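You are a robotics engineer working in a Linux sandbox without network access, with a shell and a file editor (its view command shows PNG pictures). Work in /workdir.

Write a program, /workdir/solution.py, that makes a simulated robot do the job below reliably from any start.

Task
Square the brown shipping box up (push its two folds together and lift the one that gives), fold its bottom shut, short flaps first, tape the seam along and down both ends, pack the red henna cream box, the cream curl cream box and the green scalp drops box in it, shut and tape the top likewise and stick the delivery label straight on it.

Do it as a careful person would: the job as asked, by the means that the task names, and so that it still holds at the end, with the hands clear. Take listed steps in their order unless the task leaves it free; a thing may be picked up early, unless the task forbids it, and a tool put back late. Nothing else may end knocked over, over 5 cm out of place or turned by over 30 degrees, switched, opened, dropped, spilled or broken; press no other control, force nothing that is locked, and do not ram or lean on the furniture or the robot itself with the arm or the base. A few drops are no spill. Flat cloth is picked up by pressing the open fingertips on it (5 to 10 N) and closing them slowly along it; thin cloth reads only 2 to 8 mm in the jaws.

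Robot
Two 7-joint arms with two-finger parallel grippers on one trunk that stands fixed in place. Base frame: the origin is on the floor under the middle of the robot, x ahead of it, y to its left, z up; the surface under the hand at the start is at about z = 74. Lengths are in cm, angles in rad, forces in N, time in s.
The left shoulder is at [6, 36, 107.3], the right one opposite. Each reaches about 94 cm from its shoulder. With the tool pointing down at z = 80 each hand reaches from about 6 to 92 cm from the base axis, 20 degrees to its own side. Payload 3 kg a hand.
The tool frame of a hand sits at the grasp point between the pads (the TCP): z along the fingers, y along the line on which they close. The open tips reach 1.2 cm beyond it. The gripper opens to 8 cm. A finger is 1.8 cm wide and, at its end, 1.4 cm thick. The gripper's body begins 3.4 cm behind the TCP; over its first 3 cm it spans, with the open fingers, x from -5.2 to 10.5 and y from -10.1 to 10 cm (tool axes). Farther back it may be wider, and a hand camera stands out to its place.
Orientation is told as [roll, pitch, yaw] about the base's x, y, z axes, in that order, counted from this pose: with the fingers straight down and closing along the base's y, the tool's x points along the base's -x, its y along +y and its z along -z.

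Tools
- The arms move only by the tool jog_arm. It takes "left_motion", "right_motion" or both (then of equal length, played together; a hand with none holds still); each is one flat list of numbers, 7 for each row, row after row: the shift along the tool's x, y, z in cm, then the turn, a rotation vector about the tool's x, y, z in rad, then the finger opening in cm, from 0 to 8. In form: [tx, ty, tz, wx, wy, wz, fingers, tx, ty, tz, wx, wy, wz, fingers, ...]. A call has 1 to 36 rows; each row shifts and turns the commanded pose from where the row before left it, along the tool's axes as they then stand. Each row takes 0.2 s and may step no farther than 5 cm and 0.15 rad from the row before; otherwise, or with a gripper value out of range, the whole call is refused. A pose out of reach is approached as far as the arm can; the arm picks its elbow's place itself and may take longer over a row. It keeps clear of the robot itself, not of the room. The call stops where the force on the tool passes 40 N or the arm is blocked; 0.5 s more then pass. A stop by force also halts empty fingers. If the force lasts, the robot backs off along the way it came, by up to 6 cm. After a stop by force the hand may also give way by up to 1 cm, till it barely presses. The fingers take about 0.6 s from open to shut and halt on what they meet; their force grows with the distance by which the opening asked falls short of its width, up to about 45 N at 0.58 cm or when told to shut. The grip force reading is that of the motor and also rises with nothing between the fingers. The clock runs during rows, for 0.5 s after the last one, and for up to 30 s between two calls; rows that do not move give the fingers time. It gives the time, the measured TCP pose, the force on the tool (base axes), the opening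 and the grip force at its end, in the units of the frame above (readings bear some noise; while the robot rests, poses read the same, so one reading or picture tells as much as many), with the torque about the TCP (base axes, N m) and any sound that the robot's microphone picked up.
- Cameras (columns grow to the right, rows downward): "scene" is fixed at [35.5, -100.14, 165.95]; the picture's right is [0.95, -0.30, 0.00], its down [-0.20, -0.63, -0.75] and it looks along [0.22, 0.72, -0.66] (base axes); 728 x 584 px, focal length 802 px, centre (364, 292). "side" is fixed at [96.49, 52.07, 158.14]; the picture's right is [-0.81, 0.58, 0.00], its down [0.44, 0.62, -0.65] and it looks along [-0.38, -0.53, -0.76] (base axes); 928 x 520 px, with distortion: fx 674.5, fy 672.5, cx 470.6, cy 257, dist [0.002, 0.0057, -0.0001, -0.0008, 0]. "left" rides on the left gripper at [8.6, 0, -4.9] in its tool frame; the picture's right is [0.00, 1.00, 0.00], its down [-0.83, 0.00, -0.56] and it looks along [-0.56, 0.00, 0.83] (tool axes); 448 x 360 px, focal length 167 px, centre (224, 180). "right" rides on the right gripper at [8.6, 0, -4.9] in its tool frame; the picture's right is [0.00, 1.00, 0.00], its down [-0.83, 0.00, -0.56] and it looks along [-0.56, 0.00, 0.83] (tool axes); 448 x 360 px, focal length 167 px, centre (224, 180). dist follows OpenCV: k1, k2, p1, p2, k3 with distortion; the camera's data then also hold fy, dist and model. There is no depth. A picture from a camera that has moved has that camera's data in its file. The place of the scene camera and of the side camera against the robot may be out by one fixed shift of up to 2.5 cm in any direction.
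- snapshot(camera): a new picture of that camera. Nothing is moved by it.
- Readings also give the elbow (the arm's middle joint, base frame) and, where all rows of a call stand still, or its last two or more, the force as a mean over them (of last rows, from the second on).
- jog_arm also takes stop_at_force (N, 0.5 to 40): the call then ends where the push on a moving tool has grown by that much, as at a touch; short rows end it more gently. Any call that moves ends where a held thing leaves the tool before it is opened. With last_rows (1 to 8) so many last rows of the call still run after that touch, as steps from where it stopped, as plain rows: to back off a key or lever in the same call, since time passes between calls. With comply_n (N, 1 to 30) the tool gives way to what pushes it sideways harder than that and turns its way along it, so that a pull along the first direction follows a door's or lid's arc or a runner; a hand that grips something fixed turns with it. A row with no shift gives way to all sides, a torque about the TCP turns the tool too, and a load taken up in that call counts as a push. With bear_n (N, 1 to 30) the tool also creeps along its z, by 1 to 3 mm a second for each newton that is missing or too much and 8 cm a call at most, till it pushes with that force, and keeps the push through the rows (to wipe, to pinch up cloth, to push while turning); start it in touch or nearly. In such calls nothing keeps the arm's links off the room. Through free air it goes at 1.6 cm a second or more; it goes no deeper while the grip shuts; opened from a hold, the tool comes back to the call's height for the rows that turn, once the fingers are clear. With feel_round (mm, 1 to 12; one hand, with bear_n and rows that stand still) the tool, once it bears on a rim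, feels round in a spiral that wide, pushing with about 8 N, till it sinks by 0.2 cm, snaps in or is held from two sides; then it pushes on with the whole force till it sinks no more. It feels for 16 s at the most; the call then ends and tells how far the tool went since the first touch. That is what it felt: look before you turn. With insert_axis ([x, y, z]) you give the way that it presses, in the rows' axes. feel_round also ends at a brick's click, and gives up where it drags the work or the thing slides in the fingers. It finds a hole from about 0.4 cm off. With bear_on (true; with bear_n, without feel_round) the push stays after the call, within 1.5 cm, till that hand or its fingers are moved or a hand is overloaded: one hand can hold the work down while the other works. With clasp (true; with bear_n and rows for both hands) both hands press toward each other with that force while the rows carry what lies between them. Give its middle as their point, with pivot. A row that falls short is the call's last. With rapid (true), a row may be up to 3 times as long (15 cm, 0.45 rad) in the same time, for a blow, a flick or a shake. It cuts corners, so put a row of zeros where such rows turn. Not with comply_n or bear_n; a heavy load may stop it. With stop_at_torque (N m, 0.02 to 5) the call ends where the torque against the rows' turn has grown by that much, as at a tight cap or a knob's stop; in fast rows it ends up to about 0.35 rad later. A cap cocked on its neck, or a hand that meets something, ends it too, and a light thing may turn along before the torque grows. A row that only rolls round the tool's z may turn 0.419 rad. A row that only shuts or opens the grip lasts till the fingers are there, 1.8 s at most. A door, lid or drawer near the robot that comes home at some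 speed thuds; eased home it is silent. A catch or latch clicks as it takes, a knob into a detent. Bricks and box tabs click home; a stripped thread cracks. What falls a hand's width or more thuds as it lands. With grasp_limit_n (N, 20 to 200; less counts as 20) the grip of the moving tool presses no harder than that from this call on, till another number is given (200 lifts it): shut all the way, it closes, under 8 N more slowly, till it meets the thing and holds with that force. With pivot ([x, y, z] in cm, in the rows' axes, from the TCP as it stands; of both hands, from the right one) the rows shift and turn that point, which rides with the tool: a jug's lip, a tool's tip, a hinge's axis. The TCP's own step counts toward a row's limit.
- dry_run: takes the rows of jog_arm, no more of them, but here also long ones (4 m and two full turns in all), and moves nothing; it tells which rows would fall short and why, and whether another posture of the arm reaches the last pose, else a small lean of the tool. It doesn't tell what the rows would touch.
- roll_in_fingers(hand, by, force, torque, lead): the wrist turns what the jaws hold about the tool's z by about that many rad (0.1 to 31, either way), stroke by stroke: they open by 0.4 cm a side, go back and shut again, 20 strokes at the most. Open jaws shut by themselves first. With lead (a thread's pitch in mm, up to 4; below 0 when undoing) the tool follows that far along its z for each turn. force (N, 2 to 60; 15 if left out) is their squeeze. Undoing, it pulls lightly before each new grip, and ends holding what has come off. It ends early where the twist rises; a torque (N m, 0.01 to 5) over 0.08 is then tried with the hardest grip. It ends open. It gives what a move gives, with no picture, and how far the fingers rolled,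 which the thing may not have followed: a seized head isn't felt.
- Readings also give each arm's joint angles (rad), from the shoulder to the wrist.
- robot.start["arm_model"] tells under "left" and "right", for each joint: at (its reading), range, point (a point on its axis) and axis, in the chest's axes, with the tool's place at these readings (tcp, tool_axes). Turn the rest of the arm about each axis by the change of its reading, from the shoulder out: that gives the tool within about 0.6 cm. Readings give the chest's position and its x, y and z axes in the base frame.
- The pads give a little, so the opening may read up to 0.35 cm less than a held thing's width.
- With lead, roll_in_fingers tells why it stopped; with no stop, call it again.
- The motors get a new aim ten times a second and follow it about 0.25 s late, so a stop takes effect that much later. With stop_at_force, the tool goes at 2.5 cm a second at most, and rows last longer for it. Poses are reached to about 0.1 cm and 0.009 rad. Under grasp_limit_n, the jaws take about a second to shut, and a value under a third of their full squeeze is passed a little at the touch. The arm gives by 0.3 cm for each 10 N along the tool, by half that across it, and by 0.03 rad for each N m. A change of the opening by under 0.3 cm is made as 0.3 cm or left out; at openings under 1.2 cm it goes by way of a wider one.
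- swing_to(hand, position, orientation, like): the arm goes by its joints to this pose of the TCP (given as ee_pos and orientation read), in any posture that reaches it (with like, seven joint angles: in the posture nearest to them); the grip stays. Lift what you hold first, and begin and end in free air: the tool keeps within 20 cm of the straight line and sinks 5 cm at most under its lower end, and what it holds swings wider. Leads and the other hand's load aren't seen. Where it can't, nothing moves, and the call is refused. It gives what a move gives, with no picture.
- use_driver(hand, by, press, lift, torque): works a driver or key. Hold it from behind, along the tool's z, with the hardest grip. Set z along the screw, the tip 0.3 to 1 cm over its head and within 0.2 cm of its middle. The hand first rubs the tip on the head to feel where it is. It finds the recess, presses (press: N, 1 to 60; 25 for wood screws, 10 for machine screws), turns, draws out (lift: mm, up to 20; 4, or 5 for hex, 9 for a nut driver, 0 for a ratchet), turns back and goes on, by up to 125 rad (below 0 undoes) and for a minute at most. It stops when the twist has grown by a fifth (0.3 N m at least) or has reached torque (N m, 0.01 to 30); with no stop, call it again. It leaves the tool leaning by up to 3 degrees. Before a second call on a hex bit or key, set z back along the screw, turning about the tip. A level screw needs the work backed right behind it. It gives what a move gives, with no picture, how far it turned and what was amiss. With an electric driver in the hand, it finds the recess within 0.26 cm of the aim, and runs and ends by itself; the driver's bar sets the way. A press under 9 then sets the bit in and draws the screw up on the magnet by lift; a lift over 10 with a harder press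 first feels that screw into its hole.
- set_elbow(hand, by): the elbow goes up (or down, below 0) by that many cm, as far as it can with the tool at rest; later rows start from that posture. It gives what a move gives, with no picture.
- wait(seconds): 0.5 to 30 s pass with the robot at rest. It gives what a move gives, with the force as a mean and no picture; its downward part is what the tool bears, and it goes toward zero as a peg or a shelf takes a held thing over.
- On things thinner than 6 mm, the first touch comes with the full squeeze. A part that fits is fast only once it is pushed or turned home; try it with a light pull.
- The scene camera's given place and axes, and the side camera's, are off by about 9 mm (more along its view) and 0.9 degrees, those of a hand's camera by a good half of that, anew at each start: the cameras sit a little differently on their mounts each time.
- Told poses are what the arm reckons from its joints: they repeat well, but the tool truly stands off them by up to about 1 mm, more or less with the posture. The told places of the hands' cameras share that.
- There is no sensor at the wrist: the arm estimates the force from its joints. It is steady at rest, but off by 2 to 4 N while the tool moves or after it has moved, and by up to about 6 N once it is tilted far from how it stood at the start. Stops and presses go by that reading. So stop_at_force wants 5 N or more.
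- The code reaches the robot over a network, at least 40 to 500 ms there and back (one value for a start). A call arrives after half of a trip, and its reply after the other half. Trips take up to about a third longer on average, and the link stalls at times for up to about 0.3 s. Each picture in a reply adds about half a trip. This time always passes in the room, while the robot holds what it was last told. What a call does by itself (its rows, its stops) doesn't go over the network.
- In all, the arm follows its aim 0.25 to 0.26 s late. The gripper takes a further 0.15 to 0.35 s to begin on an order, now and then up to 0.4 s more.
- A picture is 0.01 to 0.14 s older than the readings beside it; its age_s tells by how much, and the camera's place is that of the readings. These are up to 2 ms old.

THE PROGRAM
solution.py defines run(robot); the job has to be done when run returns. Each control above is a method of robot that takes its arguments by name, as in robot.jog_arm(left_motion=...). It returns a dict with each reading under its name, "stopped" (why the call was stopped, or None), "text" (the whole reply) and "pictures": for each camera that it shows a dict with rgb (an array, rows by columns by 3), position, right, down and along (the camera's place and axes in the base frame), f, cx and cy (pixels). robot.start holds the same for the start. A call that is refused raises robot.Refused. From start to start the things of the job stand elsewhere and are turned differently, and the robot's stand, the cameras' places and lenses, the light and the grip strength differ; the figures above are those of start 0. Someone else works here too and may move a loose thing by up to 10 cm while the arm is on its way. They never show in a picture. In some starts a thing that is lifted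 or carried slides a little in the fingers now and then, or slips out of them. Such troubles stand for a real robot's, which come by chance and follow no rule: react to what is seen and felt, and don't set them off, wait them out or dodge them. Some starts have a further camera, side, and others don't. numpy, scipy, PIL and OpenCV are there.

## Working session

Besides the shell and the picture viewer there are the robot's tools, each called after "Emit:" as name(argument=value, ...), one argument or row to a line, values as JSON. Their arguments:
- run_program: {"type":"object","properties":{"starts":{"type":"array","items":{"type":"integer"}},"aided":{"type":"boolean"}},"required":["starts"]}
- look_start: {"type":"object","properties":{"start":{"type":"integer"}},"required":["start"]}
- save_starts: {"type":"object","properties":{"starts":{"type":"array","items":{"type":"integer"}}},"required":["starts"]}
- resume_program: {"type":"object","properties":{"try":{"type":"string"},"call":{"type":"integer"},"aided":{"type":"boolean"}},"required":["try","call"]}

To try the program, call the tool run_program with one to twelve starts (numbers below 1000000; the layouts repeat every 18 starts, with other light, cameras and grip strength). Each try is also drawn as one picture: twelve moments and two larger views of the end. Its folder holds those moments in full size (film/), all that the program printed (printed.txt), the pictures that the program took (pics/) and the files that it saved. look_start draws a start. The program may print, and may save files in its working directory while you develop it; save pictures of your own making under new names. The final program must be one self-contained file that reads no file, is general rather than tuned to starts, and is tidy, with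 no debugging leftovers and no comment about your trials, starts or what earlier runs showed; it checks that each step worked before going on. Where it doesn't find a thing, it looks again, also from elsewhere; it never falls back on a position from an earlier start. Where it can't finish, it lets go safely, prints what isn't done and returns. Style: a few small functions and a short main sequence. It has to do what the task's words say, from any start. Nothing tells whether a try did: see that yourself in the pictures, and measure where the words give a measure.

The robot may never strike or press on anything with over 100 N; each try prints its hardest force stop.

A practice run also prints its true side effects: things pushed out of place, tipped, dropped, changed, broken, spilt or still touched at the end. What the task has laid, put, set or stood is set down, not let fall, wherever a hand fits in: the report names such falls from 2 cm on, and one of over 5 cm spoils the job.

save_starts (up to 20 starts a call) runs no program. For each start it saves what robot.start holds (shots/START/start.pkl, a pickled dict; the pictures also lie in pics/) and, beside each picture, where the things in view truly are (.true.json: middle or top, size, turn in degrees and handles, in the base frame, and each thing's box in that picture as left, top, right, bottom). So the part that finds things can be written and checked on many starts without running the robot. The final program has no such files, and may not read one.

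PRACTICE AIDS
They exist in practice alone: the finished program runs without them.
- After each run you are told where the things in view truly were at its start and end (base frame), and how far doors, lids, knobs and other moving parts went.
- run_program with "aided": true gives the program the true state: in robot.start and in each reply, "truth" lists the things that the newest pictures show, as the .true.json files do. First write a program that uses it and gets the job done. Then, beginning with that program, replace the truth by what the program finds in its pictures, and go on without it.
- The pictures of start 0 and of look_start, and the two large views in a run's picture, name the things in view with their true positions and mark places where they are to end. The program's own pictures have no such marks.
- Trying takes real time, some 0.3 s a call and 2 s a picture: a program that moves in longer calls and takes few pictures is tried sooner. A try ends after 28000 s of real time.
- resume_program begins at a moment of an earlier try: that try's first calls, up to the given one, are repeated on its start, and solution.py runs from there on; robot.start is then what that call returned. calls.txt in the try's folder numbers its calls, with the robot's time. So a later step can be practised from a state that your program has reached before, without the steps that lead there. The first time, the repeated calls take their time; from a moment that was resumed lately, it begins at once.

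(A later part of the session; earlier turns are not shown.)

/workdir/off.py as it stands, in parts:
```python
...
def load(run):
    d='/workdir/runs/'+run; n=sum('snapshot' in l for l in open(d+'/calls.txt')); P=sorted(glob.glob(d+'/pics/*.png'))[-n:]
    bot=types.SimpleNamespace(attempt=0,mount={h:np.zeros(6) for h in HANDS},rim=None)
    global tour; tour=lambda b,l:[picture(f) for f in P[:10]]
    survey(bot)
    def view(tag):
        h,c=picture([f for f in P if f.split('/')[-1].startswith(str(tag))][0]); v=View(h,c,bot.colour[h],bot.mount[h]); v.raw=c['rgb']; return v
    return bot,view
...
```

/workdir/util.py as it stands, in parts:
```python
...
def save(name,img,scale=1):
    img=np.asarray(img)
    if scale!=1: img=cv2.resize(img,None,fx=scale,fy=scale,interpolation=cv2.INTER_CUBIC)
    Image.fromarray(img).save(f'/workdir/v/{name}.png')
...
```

```bash
cd /workdir; cat proof.py
```

```text
"""proof.py RUN: one row per start: bottom seam/near/far, packed, top seam/near/far, label"""
import sys, glob, json, numpy as np
from PIL import Image, ImageDraw
rows=[]
for d in sorted(glob.glob('/workdir/runs/'+sys.argv[1]+'_*')):
    if len(sys.argv)>2 and d.split('start')[-1] not in sys.argv[2:]: continue
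    P=sorted(glob.glob(d+'/pics/*.png')); C=[json.load(open(p[:-3]+'json')) for p in P]
    def at(z,cam,tol=.7): return [k for k,(p,c) in enumerate(zip(P,C)) if cam in p and abs(c['position'][2]-z)<tol]
    def ends(z):
        L,R=at(z,'left'),at(z,'right'); K=[k for k in L if k+1 in R and np.dot(C[k]['along'][:2],C[k+1]['along'][:2])<0 and abs(C[k]['along'][2]-C[k+1]['along'][2])<.03 and C[k]['along'][2]<-.8 and C[k]['along'][0]<-.3 or k+1 in R and C[k]['along'][0]>.4 and C[k+1]['along'][0]<-.4]
        return [K[-1]-1,K[-1],K[-1]+1] if K else [None]*3
    pk=at(84.25+13+4.9,'left',.6)
    top=ends(84.25+14+4.9); pk=[k for k in pk if top[0] is None or k<top[0]]
    K=ends(92.65+14+4.9)+[pk[-1] if pk else None]+top+[len(P)-1]
    row=Image.new('RGB',(8*224,180))
    for i,k in enumerate(K):
        if k is not None: row.paste(Image.open(P[k]).convert('RGB').crop((74,10,374,250)).resize((224,180)),(i*224,0))
    ImageDraw.Draw(row).text((3,3),d.split('_')[-1],fill='yellow'); rows.append(row)
S=Image.new('RGB',(8*224,180*len(rows)))
for i,r in enumerate(rows): S.paste(r,(0,180*i))
S.save('/workdir/proof.png')
```

View /workdir/proof.png

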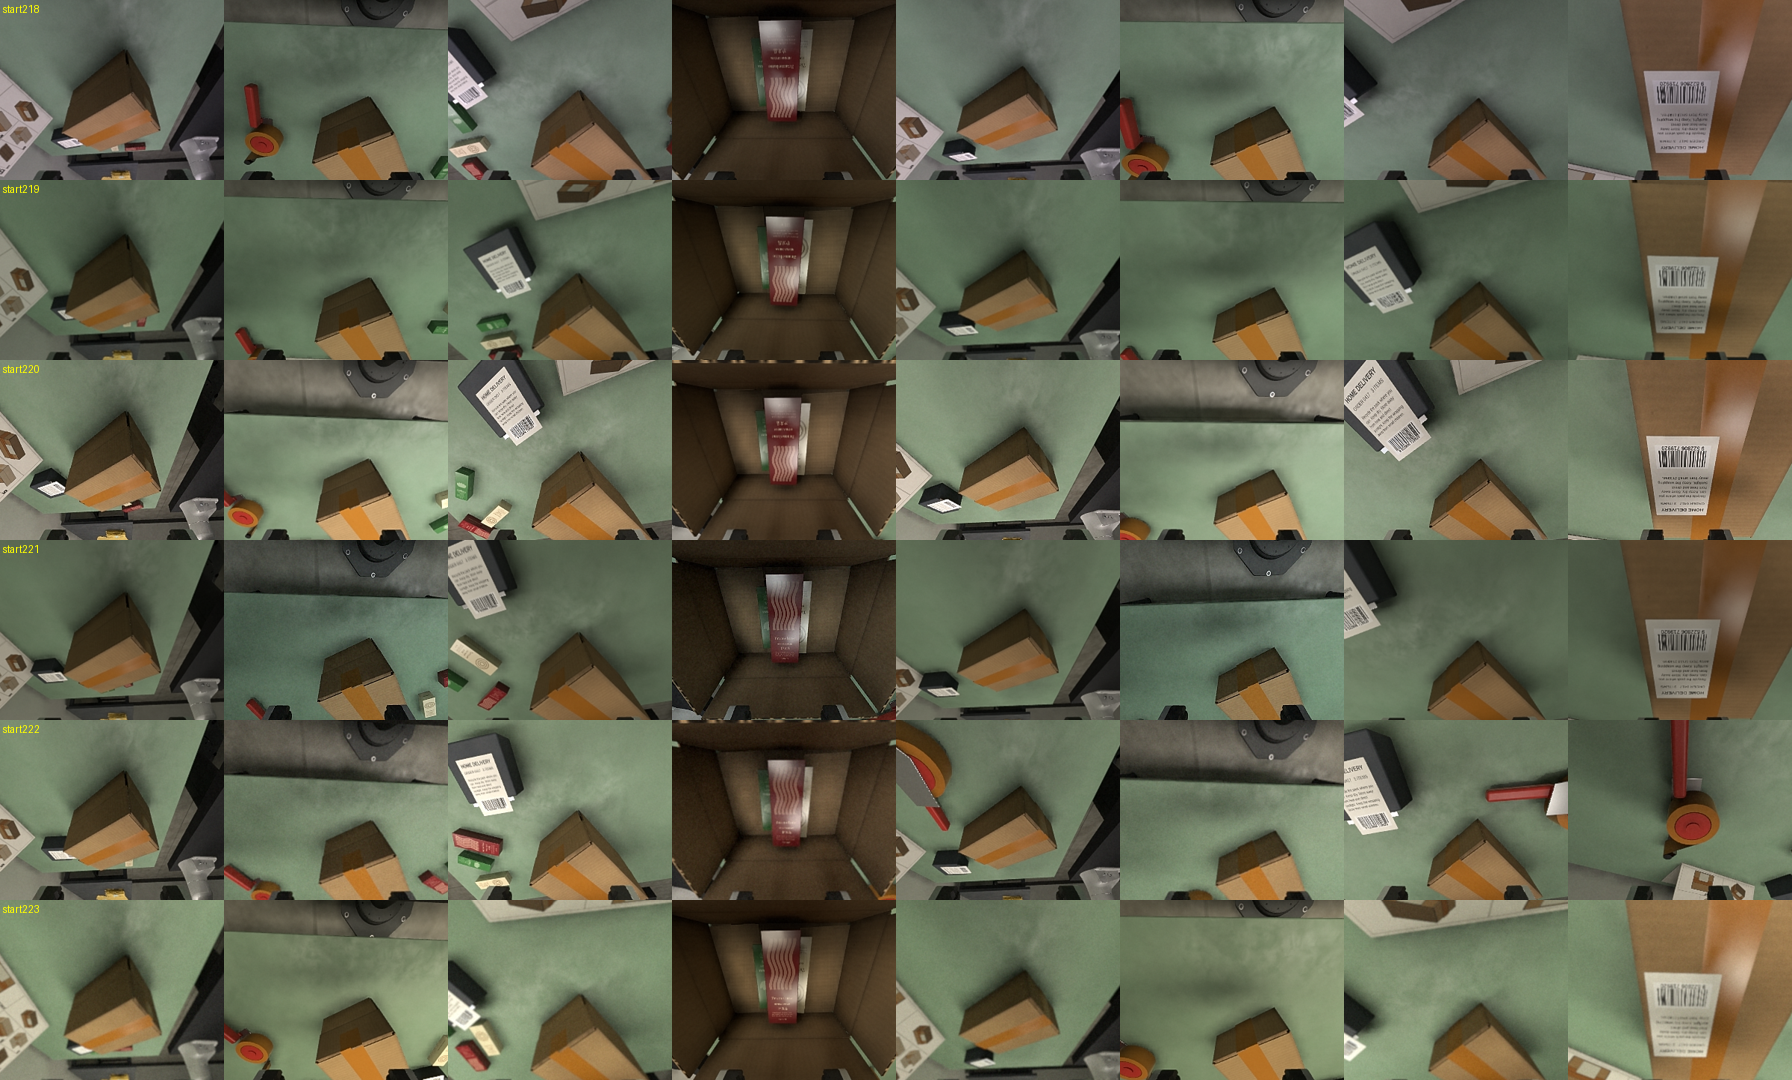

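```bash
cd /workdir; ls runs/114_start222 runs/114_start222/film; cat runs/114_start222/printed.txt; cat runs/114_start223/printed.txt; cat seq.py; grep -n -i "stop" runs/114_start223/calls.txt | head
```

```text
runs/114_start222:
calls.txt
film
film.png
pics
printed.txt
solution.py

runs/114_start222/film:
00_0s.png
01_48s.png
02_85s.png
03_129s.png
04_185s.png
05_270s.png
06_431s.png
07_600s.png
08_791s.png
09_925s.png
10_1096s.png
11_1259s.png
Trouble with taping the top: the gun slipped out of the hand
Trouble with putting the tape gun back: the gun pitched by 21 slipped out of the hand
Trouble with packing the red carton: stopped in row 5 (left hand): the force on the tool passed its limit at 40 N (the readings are from after the stop); the commanded pose is now the measured one
"""seq.py RUN_startN [from to]: compact list of the calls (durations; snapshots with camera place)"""
import json,glob,sys
d='/workdir/runs/'+sys.argv[1]; a,b=(map(int,sys.argv[2:4]) if len(sys.argv)>2 else (0,9999))
L=[l.split() for l in open(d+'/calls.txt')]
P=sorted(glob.glob(d+'/pics/*.json')); S=[l for l in L if l[3]=='snapshot']; P=P[len(P)-len(S):]
M={l[0]:p for l,p in zip(S,P)}
out=[];t=0
for l in L:
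    s=l[3][:2]
    if l[3]=='snapshot':
        c=json.load(open(M[l[0]])); s='[%s %s %.0f,%.0f,%.0f]'%(l[0],M[l[0]].split('/')[-1][:5],*c['position'])
    elif s=='jo': s='%.1f'%(float(l[1])-t)
    t=float(l[1])
    if a<=int(l[0])<=b: out.append(s)
print(' '.join(out))
```

```bash
cd /workdir && python3 seq.py 114_start223 225 330; python3 - <<'E'
from PIL import Image
import glob,json
P=sorted(glob.glob('runs/114_start222/pics/*.png'))
for p in P[-45:]:
    c=json.load(open(p[:-3]+'json')); print(p.split('/')[-1],[round(x) for x in c['position']],end='; ')
E
```

```text
1.0 [226 264_l 57,-9,102] 0.8 2.8 [229 268_l 51,16,104] [230 269_r 51,-46,104] 3.8 0.8 2.7 [234 273_l 53,18,98] 1.4 [236 275_l 53,18,90] 1.0 2.2 2.0 [240 279_l 53,18,82] 1.6 1.2 3.3 1.0 2.4 2.2 1.6 1.7 1.2 1.1 [251 291_l 57,-9,102] 0.8 2.7 [254 294_l 51,16,104] [255 295_r 51,-46,104] 3.7 0.8 2.8 [259 299_l 46,28,98] 1.6 [261 301_l 46,28,90] 1.5 1.5 1.6 1.4 2.5 sw sw 0.8 3.0 [271 312_l 51,17,104] [272 313_r 51,-46,104] 1.6 2.2 [275 316_l 57,-9,102] 4.1 [277 318_l 39,25,119] [278 319_r 39,-48,119] 3.3 [280 321_l 53,4,112] [281 322_r 59,-22,112] 2.7 [283 325_l 53,3,117] [284 326_r 53,-40,117] 3.0 [286 328_l 60,21,111] [287 329_r 60,-51,111] 2.6 [289 331_l 64,10,109] [290 332_r 67,-34,109] 5.0 0.8 4.5 [294 336_l 53,32,98] 1.4 [296 338_l 53,32,89] 1.2 2.2 2.1 [300 342_l 53,31,82] 1.6 1.2 3.3 1.0 1.9 2.2 1.4 1.5 1.2 0.9 [311 354_l 57,-9,102] 0.8 3.5 [314 357_l 51,16,104] [315 358_r 51,-46,104] 4.2 5.1 4.0 wa 2.2 1.5 2.3 [323 367_l 51,17,104] [324 368_r 51,-46,104] 2.9 5.0 1.0 wa 1.6 0.9
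543_right.png [53, -40, 117]; 545_left.png [60, 21, 111]; 546_right.png [60, -51, 111]; 548_left.png [65, 9, 109]; 549_right.png [66, -35, 109]; 553_right.png [37, -45, 109]; 555_right.png [37, -64, 109]; 557_right.png [56, -61, 109]; 560_right.png [40, -55, 115]; 562_right.png [40, -56, 107]; 574_left.png [51, 14, 104]; 575_right.png [51, -48, 104]; 577_left.png [39, 25, 119]; 578_right.png [39, -48, 119]; 580_left.png [52, 4, 112]; 581_right.png [58, -22, 112]; 584_left.png [53, 3, 117]; 585_right.png [53, -40, 117]; 587_left.png [60, 21, 111]; 588_right.png [60, -51, 111]; 590_left.png [64, 10, 109]; 591_right.png [67, -34, 109]; 594_right.png [36, -44, 109]; 596_right.png [36, -64, 109]; 598_right.png [56, -60, 109]; 601_right.png [40, -55, 115]; 603_right.png [40, -55, 107]; 616_left.png [51, 14, 104]; 617_right.png [51, -48, 104]; 619_left.png [39, 25, 119]; 620_right.png [39, -47, 119]; 622_left.png [52, 4, 112]; 623_right.png [59, -21, 112]; 625_left.png [53, 3, 117]; 626_right.png [53, -40, 117]; 628_left.png [60, 21, 111]; 629_right.png [60, -50, 111]; 631_left.png [64, 9, 109]; 632_right.png [67, -34, 109]; 635_right.png [45, -44, 109]; 637_right.png [44, -63, 109]; 639_right.png [63, -60, 109]; 643_right.png [41, -56, 109]; 645_right.png [41, -56, 96]; 656_right.png [61, -67, 98]; 
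```

```bash
cd /workdir && cat src/f_box.py | sed -n 1,400p
```

```text
# ---------------------------------------------------------------- folding and moving the standing box

def box_frame(bot):
    return Frame(*bot.place["box"][:3], bot.rim)


def folded(bot):
    """Whether both long flaps lean in."""
    return bot.place["box"][6:].min() > 33


def fold_short_flaps(bot):
    """Each hand bends a short flap well past level, so that it stays down."""
    def tucking(side, inward, height, shear=0., gap=8):
        stagger = 2.6 * skew * np.clip(1.2 - inward / 5, 0, 1)
        return box(-side * (END + 5.52 - inward + stagger), -side * (2.6 - 4 * skew * shear), height,
                   ry(-8 * side) @ down(-90 * side), gap)

    box, skew = box_frame(bot), sin(bot.place["box"][3])
    bot.both(tucking, [(-1.5, 12.5), (-1.5, 5.75)])
    bot.both(tucking, [(.3, 5.75), (2.6, 5), (4.3, 3.85, .1), (5.5, 2.55, .3), (6.1, 1.45, .5), (6.3, .75, .7), (6.3, 0, .7),
                       (6.3, -1.35, .4), (6.3, -2.6)], step=.7)
    bot.both(tucking, [(6.3, -2.6, 0, gap) for gap in np.linspace(7, 2.6, 6)])
    bot.wait(2)
    bot.both(tucking, [(6.3, -2.6, 0, 6), (6.3, 3.5), (3, 12.5)])
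    bot.place["box"][3:6] = 0, 90, 90


def fold_long_flaps(bot):
    """The hands press both long flaps down at once, so that the box stays in place."""
    def pressing(side, inward, height):
        return box.tip((0, side * (WALL - inward), height), rx(-35 * side) @ down(-90 * side), (-.9, 0, 1.2), 8)

    box = box_frame(bot)
    bot.both(pressing, [(-7, 12), (-2.5, 7)])
    if bot.both(pressing, [(.3, 7), (3, 6.3), (4.7, 5), (5.5, 3), (5.7, 1.8)], step=1, stop_at_force=20):
        raise Trouble("the long flaps jammed")
    bot.both(pressing, [(5.7, 1.25)], step=.5)
    bot.wait(3)
    bot.both(pressing, [(4, 4), (0, 8), (-6, 10)])


def fold_flaps(bot):
    """Folds the upper flaps in, short ones first."""
    bring_box(bot, turned(bot.work, FOLD_YAW), (4, 8))
    if bot.place["box"][6:].max() < 33:
        fold_short_flaps(bot)
        find_box(bot)
    fold_long_flaps(bot)
    find_box(bot)
    if not folded(bot):
        raise Trouble("the long flaps were not folded")


def shift_box(bot, goal):
    """Takes the box between the fingertips, which slip along its walls, and slides it toward a goal."""
    def clasping(side, x, y, yaw, out=-.1, lift=0.):
        lean = rx(-15 * side) if folded(bot) else ry(15) @ rx(-47 * side)
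        return Frame(x, y, yaw, bot.rim).tip((0, side * (8.85 + out), lift - 2.3), lean @ down(-90 * side), (-.9, 0, 1.2), 5)

    start, *path, end = choose_box_path(bot, bot.place["box"][:3], goal)
    bot.both(clasping, [(*start, 9, 12), (*start, 3.5, 3), (*start, 2)])
    bot.both(clasping, [start], step=.5)
    bot.both(clasping, [new for old, new in zip([start, *path], path) if norm(new - old) > .01] + [end], step=2, turn=6)
    bot.both(clasping, [(*end, 2.5), (*end, 5, 6), (*end, 9, 12)])
    bot.place["box"][:3] = end


def bring_box(bot, goal, within=(3, 5)):
    """Looks at the box and shifts it till it stands at the goal. Gives its frame."""
    for _ in range(4):
        find_box(bot)
        box = box_frame(bot)
        if norm(box.origin[:2] - goal[:2]) < within[0] and abs(box.yaw - goal[2]) < within[1]:
            return box
        shift_box(bot, goal)
    raise Trouble("the box could not be brought into place")


def roll(bot, grasp, yaw, corners, goal):
    """Clasps the long walls at a point and rolls the box over its end by a quarter turn. Gives the point's new place."""
    def clasping(side, point, angle, out=-.45):
        return Frame(*point[:2], yaw, point[2]).tip((0, side * (8.85 + out), 0), ry(angle - 90) @ rx(-73 * side) @ down(90 * side),
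                                                    (.9, 0, 1.2), 5)

    def carried(angle, gap):
        return vec(*grasp[:2] + (goal - grasp[:2]) * angle / 90, TABLE + gap - (corners @ ry(angle).T)[:, 2].min()), angle

    end = carried(90, 0)[0]
    bot.both(clasping, [(grasp + (0, 0, 3), 0, 4), (grasp, 0, 1.5)])
    bot.both(clasping, [(grasp, 0)], step=.5)
    bot.both(clasping, [carried(angle, 1.5) for angle in range(0, 91, 15)], step=2, turn=6)
    bot.both(clasping, [(end, 90)], step=.5)
    bot.both(clasping, [(end, 90, 2), (end + (0, 0, 5), 90, 4)])
    return end


def turn_over(bot):
    """Stands the box on its taped bottom by two quarter turns."""
    restore_gun(bot)
    box = bring_box(bot, bot.work)
    grasp, shift = box.world((0, 0, -5.05)), 2.5 * box.axes[:, 0]
    for hand, like in zip(HANDS, ([0, .7, .4, 2.1, 1.9, 1.1, -1], [-.3, .5, .1, 2.3, 1.7, 1.4, -1])):
        side = SIDE[hand]
        bot.swing(hand, *box.tip((0, side * 17, 7), ry(-60) @ rx(-73 * side) @ down(90 * side), (.9, 0, 1.2))[:2], like)
    grasp = roll(bot, grasp, box.yaw, block((-12.4, 12.4), (0,), (5.4, -13.6)), bot.work[:2] + shift[:2])
    roll(bot, grasp - shift, box.yaw, block((7.9, -11.1), (0,), (-12.4, 12.4)), bot.work[:2])
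    bot.go(*[[(bot.aim[hand][0] + (0, 8 * SIDE[hand], 10), None, 8)] for hand in HANDS])
    bot.home(*HANDS)
    bot.place["box"], bot.rim = vec(*bot.work[:2], box.yaw, 0, 0, 0, 0, 0), UPRIGHT
    find_box(bot)


# ---------------------------------------------------------------- taping

# The hand holds the gun close to the roll and leans back, which lays more of the pads along the handle.
GUN_GRASP, GUN_LEAN = (1.2, 0, 2.9), ry(-17)
GUN_WAY = vec(58, -52, 104)                                 # between its place and the box
ROLLER = vec(GUN_GRASP[0] - 19.5, -3.4, 0) @ GUN_LEAN       # in the tool frame


def holding_gun(bot, height, rest="gun"):
    """The hand's pose at a height over the gun. It takes the handle, or the roll if the gun stands on edge."""
    place = Frame(*bot.place[rest], TABLE + height)
    if rest in ON_EDGE:
        half_turn = 180 * (abs(wrap(place.yaw - WRIST["right"])) > 130)
        return place(*resting(rest, vec(8.92, -1.5, 2.85)), ry(-RESTS[rest][1]) @ down(half_turn))
    return place(*(-.4, 0, 2.8) if rest == "gun upside down" else GUN_GRASP, down() @ GUN_LEAN)      # there the plate is in the way


def take_gun(bot, rest="gun"):
    """Grips the gun from above and lifts it to beside the box, level and with its roller ahead."""
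    def stance():
        position, axes, _ = holding_gun(bot, 0, rest)
        return {"right": (position, heading("right", axes), 6)}

    width, hover, lean = (5.3, (27, 19), np.eye(3)) if rest in ON_EDGE else (2.1, (22, 13) if rest == "gun" else (27, 14), GUN_LEAN)
    close_in(bot, rest, stance, hover)
    position, axes, _ = holding_gun(bot, 0, rest)
    bot.go(right=[(position - 12 * axes[:, 2], axes, 8 if rest in ON_EDGE else 4.5)])
    bot.gun_astray = True
    if bot.go(right=[(position, None, None)], stop_at_force=8):
        raise Trouble("the fingers did not pass the tape gun")
    bot.go(right=[grip(0)] * 3, grasp_limit_n=200)
    if abs(bot.read("right", "finger_gap") - width) > .6:
        release(bot, "right", min(width + 4, 8))
        raise Trouble("the tape gun was not gripped")
    bot.holding = rest
    bot.go(right=[bot.raised("right", TABLE + (14 if rest == "gun" else 30))], step=2.5)
    yaw = wrap(heading("right", axes) - bot.place[rest][2], WRIST["right"])
    bot.go(right=[(position, axes @ lean, None) for position, axes, _ in bot.above("right", GUN_WAY, yaw)])


def put_gun_back(bot):
    bot.go(right=[(GUN_WAY, down() @ GUN_LEAN, None), holding_gun(bot, 12)])
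    bot.go(right=[holding_gun(bot, 1.5)], step=1)
    bot.go(right=[holding_gun(bot, 0)], stop_at_force=10)
    release(bot, "right", 4.5)
    bot.go(right=[bot.raised("right", TABLE + 22)])
    find(bot, "gun", bot.look("right"))
    bot.gun_astray = False


def find_fallen_gun(bot):
    """Looks for the gun all over the table, then from three sides. Tells how it lies."""
    find_box(bot)
    views, pose = look_around(bot), None
    bot.home("left")
    for yaws in ((-50, 50, 150), ()):
        quality, pose, rest = best_fit(((*locate(views, rest, pose, .6), rest) for rest in RESTS), .8)
        views = []
        for yaw in yaws:
            bot.go(right=bot.above("right", Frame(*pose, TABLE).world((4, 0, 30)) - rz(yaw) @ (4, 0, 0), yaw))
            views += bot.look("right")
    if quality < .35:
        raise Trouble("the tape gun was not found")
    bot.place[rest] = pose
    return rest


def free_gun(bot, rest):
    """Slides a fallen gun away from whatever keeps the hand from it."""
    pose, path = bot.place[rest], choose_gun_path(bot, rest)
    if norm(path[-1] - path[0]) > 0:
        spot = (*resting(rest, ROLL).mean(0)[:2], resting(rest, ROLL)[:, 2].max() + .3)
        hands = turned(Frame(*pose).world(spot), 0) + block((0,), (0,), range(-90, 181, 15))
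        cost = crowding(np.minimum(bot.bare, neighbours(bot, rest)), hands, PRESSING_HAND, 1) + abs(hands[:, 2]) / 200
        slide(bot, "right", rest, lambda: choose_gun_path(bot, rest), spot, 2, 10, (22, 12), hands[cost.argmin(), 2] - pose[2])


def roll_gun(bot, angle, x):
    """Sets the gun down rolled about its handle, so that it tips on toward its plate."""
    rolled = rx(angle) @ bot.aim["right"][1]
    bot.go(right=[(vec(x, -50, TABLE + 20), None, None), (vec(x, -50, TABLE + 13), rolled, None)], step=2.5)
    bot.go(right=[(vec(x, -50, TABLE + 6.5), None, None)], stop_at_force=7)
    release(bot, "right", 8)
    position = bot.aim["right"][0] - 6 * rolled[:, 2]
    bot.go(right=[(position, None, None), (vec(*position[:2], TABLE + 34), rx(-angle) @ rolled, None)], step=2)


def restore_gun(bot):
    """Brings a gun that has fallen back to its place. If it lies the wrong way up, it is first rolled on by quarter turns."""
    for _ in range(5):
        if not bot.gun_astray:
            return
        rest = find_fallen_gun(bot)
        if rest not in ON_EDGE or bot.attempt > 3:      # on edge it rather rolls than slides
            free_gun(bot, rest)
        take_gun(bot, rest)
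        if rest == "fallen gun":
            put_gun_back(bot)
        else:
            roll_gun(bot, *(45, 57) if rest in ON_EDGE else (80, 48))
    raise Trouble("the tape gun could not be turned the right way up")


def run_gun(bot, box):
    """The left hand holds the flaps shut while the gun runs up the far end, along the seam and down the near end."""
    def rolling(*steps):
        return [box.tip((x, y, z), ry(-lean - 90) @ rx(-90) @ GUN_LEAN, roller) for x, z, lean, y in ((*step, 0)[:4] for step in steps)]

    roller = ROLLER
    bot.go([box(-9, 10, 14, ry(-8) @ down(), 8), box(-9, 0, 12), box(-9, 0, 7)])
    bot.go([box(-9, 0, .9)], step=1)
    bot.go(right=rolling((0, 0, 15, -24), (8, 4, 20, -10), (15.5, 3, 18), (14.5, -4.2, 8)), step=3, turn=7)
    # A weak grip presses the roller hard enough only while the gun keeps giving way in it.
    give = np.interp(bot.read("right", "grip_force"), (24, 36), (2.4, 0))
    bot.go(right=rolling((12.3, -4.2, 8), (12.1 - give, -.3, 8)), step=1.4)
    bot.go(right=rolling((13.4, 0, 8), (13.3, 1.8, 6), (12.5, 2.9, 4), (11.3, 2.9, 4)), step=.8)
    if not bot.go(right=rolling((11.3, 0, 4)), step=.3, stop_at_force=8):
        raise Trouble("the tape gun has slid in the fingers")
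    position, axes = bot.pose("right")
    roller = ROLLER - vec(box.local(position + axes @ ROLLER)[2] - 1.65, 0, 0) @ GUN_LEAN       # as felt on the top
    bot.go([box(-9, 0, .9)], rolling((11.2, 1.15, 4), (2.5, 1.15, 4)), step=1)
    bot.go([box(-9, 0, 5), box(-9, 12, 8, rx(-15) @ down(-45)), box(-2, 10, 5, rx(-17) @ down(-90)), box(-1, 7.6, 2.5)])
    bot.go([box(-1, 7.6, .95)], step=.5)
    bot.go(right=rolling((-11.9, 1.15, 4), (-12.8, 1.5, 10), (-13.4, 1.3, 28), (-13.8, .8, 46), (-13.9, .2, 65), (-13.8, -.3, 84)), step=1, turn=7)
    bot.go(right=rolling((-12.8, -.4, 84), (-12.75, -3.6, 84)), step=.8)
    bot.go(right=rolling((-14, -3.6, 80), (-16, -3.6, 58), (-18.5, -3.6, 25), (-19, -3.6, 10), (-19, 3, 10)), step=1, turn=7)
    bot.go([box(-1, 10, 8), box(-1, 20, 16)], rolling((-10, 3, 15, -22)), step=3)


def tape(bot):
    if bot.attempt and is_taped(bot):
        return
    restore_gun(bot)
    bot.home(*HANDS)
    box = bring_box(bot, bot.taping, (2.5, 5))
    bot.home(*HANDS)
    take_gun(bot)
    run_gun(bot, box)
    put_gun_back(bot)
    if not is_taped(bot):
        raise Trouble("the tape does not run along the seam and down both ends")


def shows_tape(views, box, points):
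    """Whether the box is yellower at nearly all of the points than beside them."""
    found = np.zeros(len(points), bool)
    for view in views:
        pixels = np.array([view.project(box.world(points + (0, y, 0))) for y in (0, -5, 5)])
        yellow = sample(np.log(view.rgb[..., 0] / view.rgb[..., 2]), pixels)
        found |= (yellow[0] > yellow[1:].max(0) + .17) & view.shows(pixels).all(0)
    return found.mean() > .85


def is_taped(bot):
    """Looks at the seam and at both ends."""
    views = find_box(bot)
    box = box_frame(bot)
    if bot.place["box"][6:].min() < 78 or not shows_tape(views, box, block(range(-11, 12), (0,), (.25,))):
        return False
    bot.go([box(-12, 12, 16, down(-45)), box(-22, 2, 14, down(-30))], bot.above("right", HOME["right"] - (0, 12, 0), 0))
    near = shows_tape(bot.look("left"), box, block((-12.4,), (-1, 0, 1), (-1, -2, -3)))
    bot.go([box(-12, 12, 16, down(-45)), box(-2, 20, 16, down(-90))], [box(10, -22, 16, down(60)), box(18, -7, 14, down(135))])
    far = shows_tape(bot.look("right"), box, block((12.4,), (-1, 0, 1), (-1, -2, -3)))
    bot.go(right=[box(10, -22, 16, down(60))])
    return near and far


# ---------------------------------------------------------------- packing and labelling

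# Where each carton goes: along the box, its roll, and the height of what it is laid on, from the rim.
SLOTS = {"green": (-2.85, 14, -9.75), "cream": (2.1, -4, -9.2), "red": (0, 0, -6)}
LABEL_Y = -4.1                          # the label lies beside the seam


def packed(bot, name):
    """Looks into the box for a carton."""
    box, (x, _, floor) = box_frame(bot), SLOTS[name]
    bot.go([bot.raised("left", bot.rim + 13)])
    bot.go(bot.above("left", box.world((0, -GRIP_OFFSET, 13)), box.yaw - 90))
    views = bot.look("left")
    model = rigid("white" if name == "cream" else name, carton_block(name) + (0, 0, bot.rim + floor - TABLE))
    _, (quality,) = fit(views, [model], [vec(*box.world((x, 0, 0))[:2], box.yaw + 90)], WIDE)
    return quality > .5 or share(views, name, box.world(block(range(-10, 11), range(-6, 7), (floor + 3,))))[0].mean() > .04


def pack_carton(bot, name):
    """Lays a carton across the box, between the short flaps' reach."""
    (_, width, height), (x, roll_angle, floor), depth = CARTONS[name], SLOTS[name], .5
    box = bring_box(bot, turned(bot.work, PACK_YAW))
    if bot.attempt:
        if packed(bot, name):
            return
        find_again(bot, [name])
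    pick(bot, name, depth)
    tilted = ry(roll_angle) @ down(-90)
    middle = vec(x, 0, floor + (height * tilted[2, 2] * -1 + width * abs(tilted[2, 1])) / 2)
    x, y, z = middle + tilted @ vec(-GRIP_OFFSET, 0, depth - height / 2)
    bot.go([bot.raised("left", bot.rim + 15)])
    bot.go(bot.above("left", box.world((0, y, 15)), box.yaw - 90))
    bot.go([box(0, y, 7)])
    box.origin[:2] += (bot.aim["left"][0] - bot.pose("left")[0])[:2]        # makes up for what the arm falls short by
    bot.go([box(0, y, 2), box(.6 * x, y, z + 4.5, tilted), box(x, y, z + 2.5)], step=1.5)
    bot.go([box(x, y, z)], stop_at_force=7)
    if bot.aim["left"][0][2] > bot.rim + z + 2:
        raise Trouble(f"the {name} carton did not go in")
    release(bot, "left", width + .8)
    del bot.place[name]
    bot.go([box(*(x, y, z) - 3.5 * tilted[:, 2]), box(0, y, 3, down(-90))], step=1.5)
    if not packed(bot, name):
        raise Trouble(f"the {name} carton does not lie in the box")


def take_label(bot):
    """Pinches the end of the label that overhangs the feeder, rising as the jaws bend it up, and lifts it off."""
    def pinching(x, height, gap=None, lean=42):
        return Frame(*bot.place["label"], TABLE + 7.5).tip((x - 5.7, 0, height), ry(-lean) @ down(-90 * SIDE[hand]), (0, 0, 1.2), gap)

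    hand = label_hand(bot)
    bot.home(*HANDS)
    bot.go(**{hand: [pinching(-9, 17, 3.4, 25)]})
    for _ in range(3):
        bot.go(**{hand: [pinching(-1, 9)]})
        if find(bot, "label", bot.look(hand)) < 1:
            break
    bot.go(**{hand: [pinching(-1, .3), pinching(1.9, .3)]}, step=1.2)
    bot.go(**{hand: [grip(1.8), grip(1.8), pinching(2.1, 2), grip(1.8)]}, step=.6)
    bot.holding = "label"
    bot.go(**{hand: [grip(0)] * 3}, grasp_limit_n=200)
    bot.go(**{hand: [pinching(2.1, 4), pinching(2.1, 8), pinching(-2, 15, lean=50)]}, step=1)
    feeder = Frame(*bot.place["label"], TABLE).world(block(range(-2, 5), range(-3, 4), (7.5,)))
    if share(bot.look(hand), "white", feeder)[0].mean() > .35:
        bot.holding = None
        raise Trouble("the label stayed on the feeder")


def lay_label(bot):
    """Lays the label along one half of the top, far end first."""
    def laying(x, height, pitch, gap=None):
        return box_frame(bot).tip((x, LABEL_Y, height + .3), ry(pitch - 90) @ down(-90 * SIDE[hand]), (0, 0, 1.2), gap)

    hand = label_hand(bot)
    bot.go(**{hand: [bot.raised(hand, TABLE + 23), laying(-1, 14, 50), laying(-.9, 8, 35)]}, step=3)
    bot.go(**{hand: [laying(-.8, 6.8, 36), laying(-1.9, 5.5, 45), laying(-2.6, 4, 52), laying(-3, 2.4, 58), laying(-3.2, 2, 64)]}, step=.7)
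    del bot.place["label"]
    release(bot, hand, 2)
    bot.go(**{hand: [grip(2), grip(2), laying(-5.5, 2.3, 64), laying(-8, 4, 64), laying(-10, 8, 64), laying(-8, 14, 90)]}, step=1.2)


def find_label(bot):
    """Looks at the top of the box. Gives the frame of the label that lies there."""
    box, model = box_frame(bot), rigid("white", LABEL + (0, 0, bot.rim + .3 - TABLE))
    bot.go(right=[box(0, LABEL_Y, 15, down(), 3.5), box(0, LABEL_Y, 9)])
    (pose,), (quality,) = fit(bot.look("right"), [model], [vec(*box.world((0, LABEL_Y, 0))[:2], box.yaw)], (25, *WIDE))
    if quality < .5:
        raise Trouble("the label does not lie on the box")
    return Frame(*pose, bot.rim)


def stick_label(bot):
    """Puts the label on the box and presses it on."""
    if "label" in bot.place:
        bring_box(bot, choose_label_place(bot))
        take_label(bot)
        lay_label(bot)
    bot.home(*HANDS)
    label = find_label(bot)
    for x in (0, 2.3, 4.6, -2.3, -4.6):
        bot.go(right=[label(x, 0, 2.3)])
        bot.go(right=[label(x, 0, .3)], stop_at_force=7)
        bot.go(right=[label(x, 0, 2.8)])
    if abs(find_label(bot).yaw - box_frame(bot).yaw) > 6:
        raise Trouble("the label is not straight")
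```

```bash
cd /workdir && python3 - <<'E'
from PIL import Image, ImageDraw
import glob,json
def P(run,n): return glob.glob(f'runs/{run}/pics/{n:03d}_*.png')[0]
# label pictures of 222: right camera at rim+9+4.9
L=[p for p in sorted(glob.glob('runs/114_start222/pics/*right.png')) if abs(json.load(open(p[:-3]+'json'))['position'][2]-98.2)<.5]
print(L)
F=[P('114_start223',n) for n in (294,299,301,312,313,316,336,338)]+L[-4:]
S=Image.new('RGB',(448*4,360*3))
for i,p in enumerate(F):
    im=Image.open(p).convert('RGB'); ImageDraw.Draw(im).text((3,3),p[5:],fill='yellow'); S.paste(im,(448*(i%4),360*(i//4)))
S.save('x.png')
E
cat src/e_steps.py | sed -n 1,175p
```

```text
['runs/114_start222/pics/215_right.png', 'runs/114_start222/pics/459_right.png', 'runs/114_start222/pics/477_right.png', 'runs/114_start222/pics/509_right.png', 'runs/114_start222/pics/656_right.png']


# ---------------------------------------------------------------- finding things

SURVEY = [((48, 25, 108, 0), (48, -48, 108, 0)), ((54, 12, 101, 80), (60, -30, 101, -80)), ((62, 3, 106, 0), (62, -40, 106, 0)),
          ((60, 12, 100, -90), (60, -42, 100, 90)), ((56, 8, 98, -170), (58, -33, 98, 170))]


def tour(bot, lift):
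    """Pictures of the table from a round of poses, as (hand, picture)."""
    pictures = []
    for poses in SURVEY:
        bot.go(*[bot.above(hand, vec(x, y, z + lift), yaw, 8) for hand, (x, y, z, yaw) in zip(HANDS, poses)], step=4.5)
        pictures += [(hand, bot.picture(hand)) for hand in HANDS]
    return pictures


def best_fit(fits, enough=1.):
    """The first of the fits (quality, ...) that is good enough, or else the best."""
    tried = []
    for result in fits:
        tried.append(result)
        if result[0] >= enough:
            break
    return max(tried, key=lambda result: result[0])


def fit_thing(views, name, guess, reaches=WIDE[1:]):
    (pose,), (quality,) = fit(views, [MODELS[name]], [guess], reaches)
    if name in RESTS and share(views, "red", Frame(*pose, TABLE).world(resting(name, block(range(-9, 0), (0,), (2.9,)))))[0].mean() < .25:
        quality /= 4                        # the end of the tape has been taken for the handle
    return quality, pose


def locate(views, name, near=None, enough=.55):
    """Of the places that look like a thing, the one where its shape fits best. Gives the fit's quality and the pose."""
    return best_fit((fit_thing(views, name, orient_flat(views, pose) if name == "flat" else pose, WIDE)
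                 for pose in search(views, *PATTERNS[name], near)), enough)


def settle(views, name, guess):
    """Fits a thing near a guess. A carton's long sides alone may hold a fit, so places along its length are tried too."""
    shifts = (0, 1, -1, 2, -2, 3, -3, 4, -4, 5, -5) if name in CARTONS else (0,)
    return best_fit((fit_thing(views, name, guess + rz(guess[2]) @ (shift, 0, 0)) for shift in shifts), .9)


def survey(bot):
    """Finds everything on the table, calibrates the hand cameras on it and chooses where to work."""
    pictures = tour(bot, bot.attempt % 3 * 4)
    bot.colour = {hand: table_colour([picture for side, picture in pictures if side == hand]) for hand in HANDS}
    views = [View(hand, picture, bot.colour[hand], bot.mount[hand]) for hand, picture in pictures]
    models = [MODELS[name] for name in THINGS]
    poses, qualities = fit(views, models, [locate(views, name, enough=0)[1] for name in THINGS], calibrate=True)
    if qualities.min() < .55:
        poses, qualities = fit(views, models, [locate(views, name)[1] for name in THINGS], calibrate=True)
    if qualities.min() < .4:
        raise Trouble("not everything on the table was recognised")
    bot.place = dict(zip(THINGS, poses))
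    map_room(bot, views)
    bot.work, bot.taping = choose_work_place(bot), choose_taping_place(bot)


def find(bot, name, views):
    """Updates the place of a thing from new views. Tells by how much it has shifted."""
    before = bot.place[name]
    quality, pose = settle(views, name, before)
    if quality < (.8 if name in CARTONS else .55):
        found = locate(views, name, before)
        quality, pose = best_fit([(quality, pose), found, settle(views, name, found[1])])
    if quality < {"label": .8, "gun": .5}.get(name, .35):
        raise Trouble(f"the {name} is not where it was")
    bot.place[name] = pose
    return norm(pose[:2] - before[:2]) + abs(wrap(pose[2] - before[2], 0, 180)) / 10


def look_around(bot):
    return [View(hand, picture, bot.colour[hand], bot.mount[hand]) for hand, picture in tour(bot, 6)]


def find_again(bot, names):
    """Looks for things all over the table."""
    views = look_around(bot)
    for name in names:
        bot.place[name] = locate(views, name)[1]
        find(bot, name, views)


def watch(bot, centre, height):
    """Views of a place from both sides."""
    def watching(hand):
        position, yaw = vec(centre[0] - 3, centre[1] + 21.5 * SIDE[hand], height), -83 * SIDE[hand]
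        return [bot.above(hand, position, yaw)[0], (position, rz(yaw) @ ry(-22) @ down(), 8)]

    bot.go(*[[bot.raised(hand, height - 4)] for hand in HANDS])
    bot.go(*map(watching, HANDS))
    return bot.look(*HANDS)


def find_box(bot, rims=None):
    """Measures the box, trying the heights of its rim that are possible. Gives the views."""
    pose, rims = bot.place["box"], rims or [bot.rim]
    for lift in (0, 5):
        views = watch(bot, pose, (rims[-1] or ON_FLAPS) + 18.5 + lift)
        trials = [(rim, np.r_[pose[:6], angle, angle] if rim else np.r_[pose[:3], angle, pose[4:]])
                  for rim in rims for angle in ((0, 50, 90) if rim else (12, 40, 65, 87))]
        quality, pose, rim = best_fit((*fit_box(views, *trial), trial[0]) for trial in trials)
        if quality > .45:
            bot.place["box"], bot.rim = pose, rim
            return views
        pose = np.r_[pose[:2], bot.place["box"][2:]]
    raise Trouble("the box was not recognised")


def close_in(bot, name, stance, heights):
    """Comes down over a thing by stages and looks at each, starting anew if the thing has been moved.

    stance gives (position, yaw, gap) for each hand that is to work on the thing.
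    """
    for _ in range(5):
        bot.go(**{hand: [bot.raised(hand, position[2] + heights[0])] for hand, (position, _, _) in stance().items()})
        for height in heights:
            routes = {hand: bot.above(hand, position + (0, 0, height), *rest) for hand, (position, *rest) in stance().items()}
            bot.go(**routes)
            if find(bot, name, bot.look(*routes)) > 1.5:
                break
        else:
            return {hand: (position, down(yaw), gap) for hand, (position, yaw, gap) in stance().items()}
    raise Trouble(f"the {name} does not stay in its place")


# ---------------------------------------------------------------- making room

def slide(bot, hand, name, plan, spot, gap, force, heights, turn=None):
    """Presses the fingertips on a spot of a thing and slides it through the poses that plan gives.

    turn is the hand's yaw against the thing's; unless it is given, the fingertips stand along the thing.
    """
    def pressing(pose, turn):
        return Frame(*pose, TABLE).world(spot) + (0, 0, 1.7), pose[2] + turn, gap

    middle = plan()[:, 2].mean()
    turn = wrap(middle + 90, WRIST[hand], 180) - middle if turn is None else turn
    over = close_in(bot, name, lambda: {hand: pressing(bot.place[name], turn)}, heights)[hand]
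    bot.go(**{hand: [over]}, step=2)
    bot.go(**{hand: [(over[0] - (0, 0, 1.3), None, None)]}, step=.06, stop_at_force=5)
    path = plan()
    bot.go(**{hand: [grip(gap)] * 4}, bear_n=force)
    height = bot.aim[hand][0][2]
    route = [(vec(*position[:2], height), down(yaw), gap) for position, yaw, _ in (pressing(pose, turn) for pose in path)]
    bot.go(**{hand: route}, step=1.5, turn=5, bear_n=force)
    bot.place[name] = path[-1]
    bot.go(**{hand: [bot.raised(hand, height + heights[0])]})
    bot.take_pose(hand)
    find(bot, name, bot.look(hand))


def holding_carton(name, pose, depth):
    """Where the left hand holds a carton at a pose, with its grasp point at a depth under the top."""
    return Frame(*pose, TABLE).world((GRIP_OFFSET, 0, CARTONS[name][2] - depth)), pose[2], CARTONS[name][1] + 1.7


def off_centre(bot, name):
    """Whether the carton in the jaws sits too far off for the box: the table then shows where one of its ends should be."""
    (length, _, height), (view,) = CARTONS[name], bot.look("left")
    end = block(np.linspace(length - 8.1, length / 2 - .5, 3), np.linspace(-1.2, 1.2, 9), (height,))
    pixels = view.project(Frame(*bot.place[name], TABLE).world([end, end * (-1, 1, 1)]))
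    shaded = (name == "green") & (view.rgb[..., 1] < .55)       # in the shade this carton has the table's colour
    return sample(view.mask("table") * ~shaded, pixels).mean(1).max() > .8


def pick(bot, name, depth):
    """Takes a carton with the left hand and lifts it."""
    (_, width, height), bot.depth = CARTONS[name], depth
    bot.go(right=bot.above("right", HOME["right"], 0))
    for _ in range(3):
```

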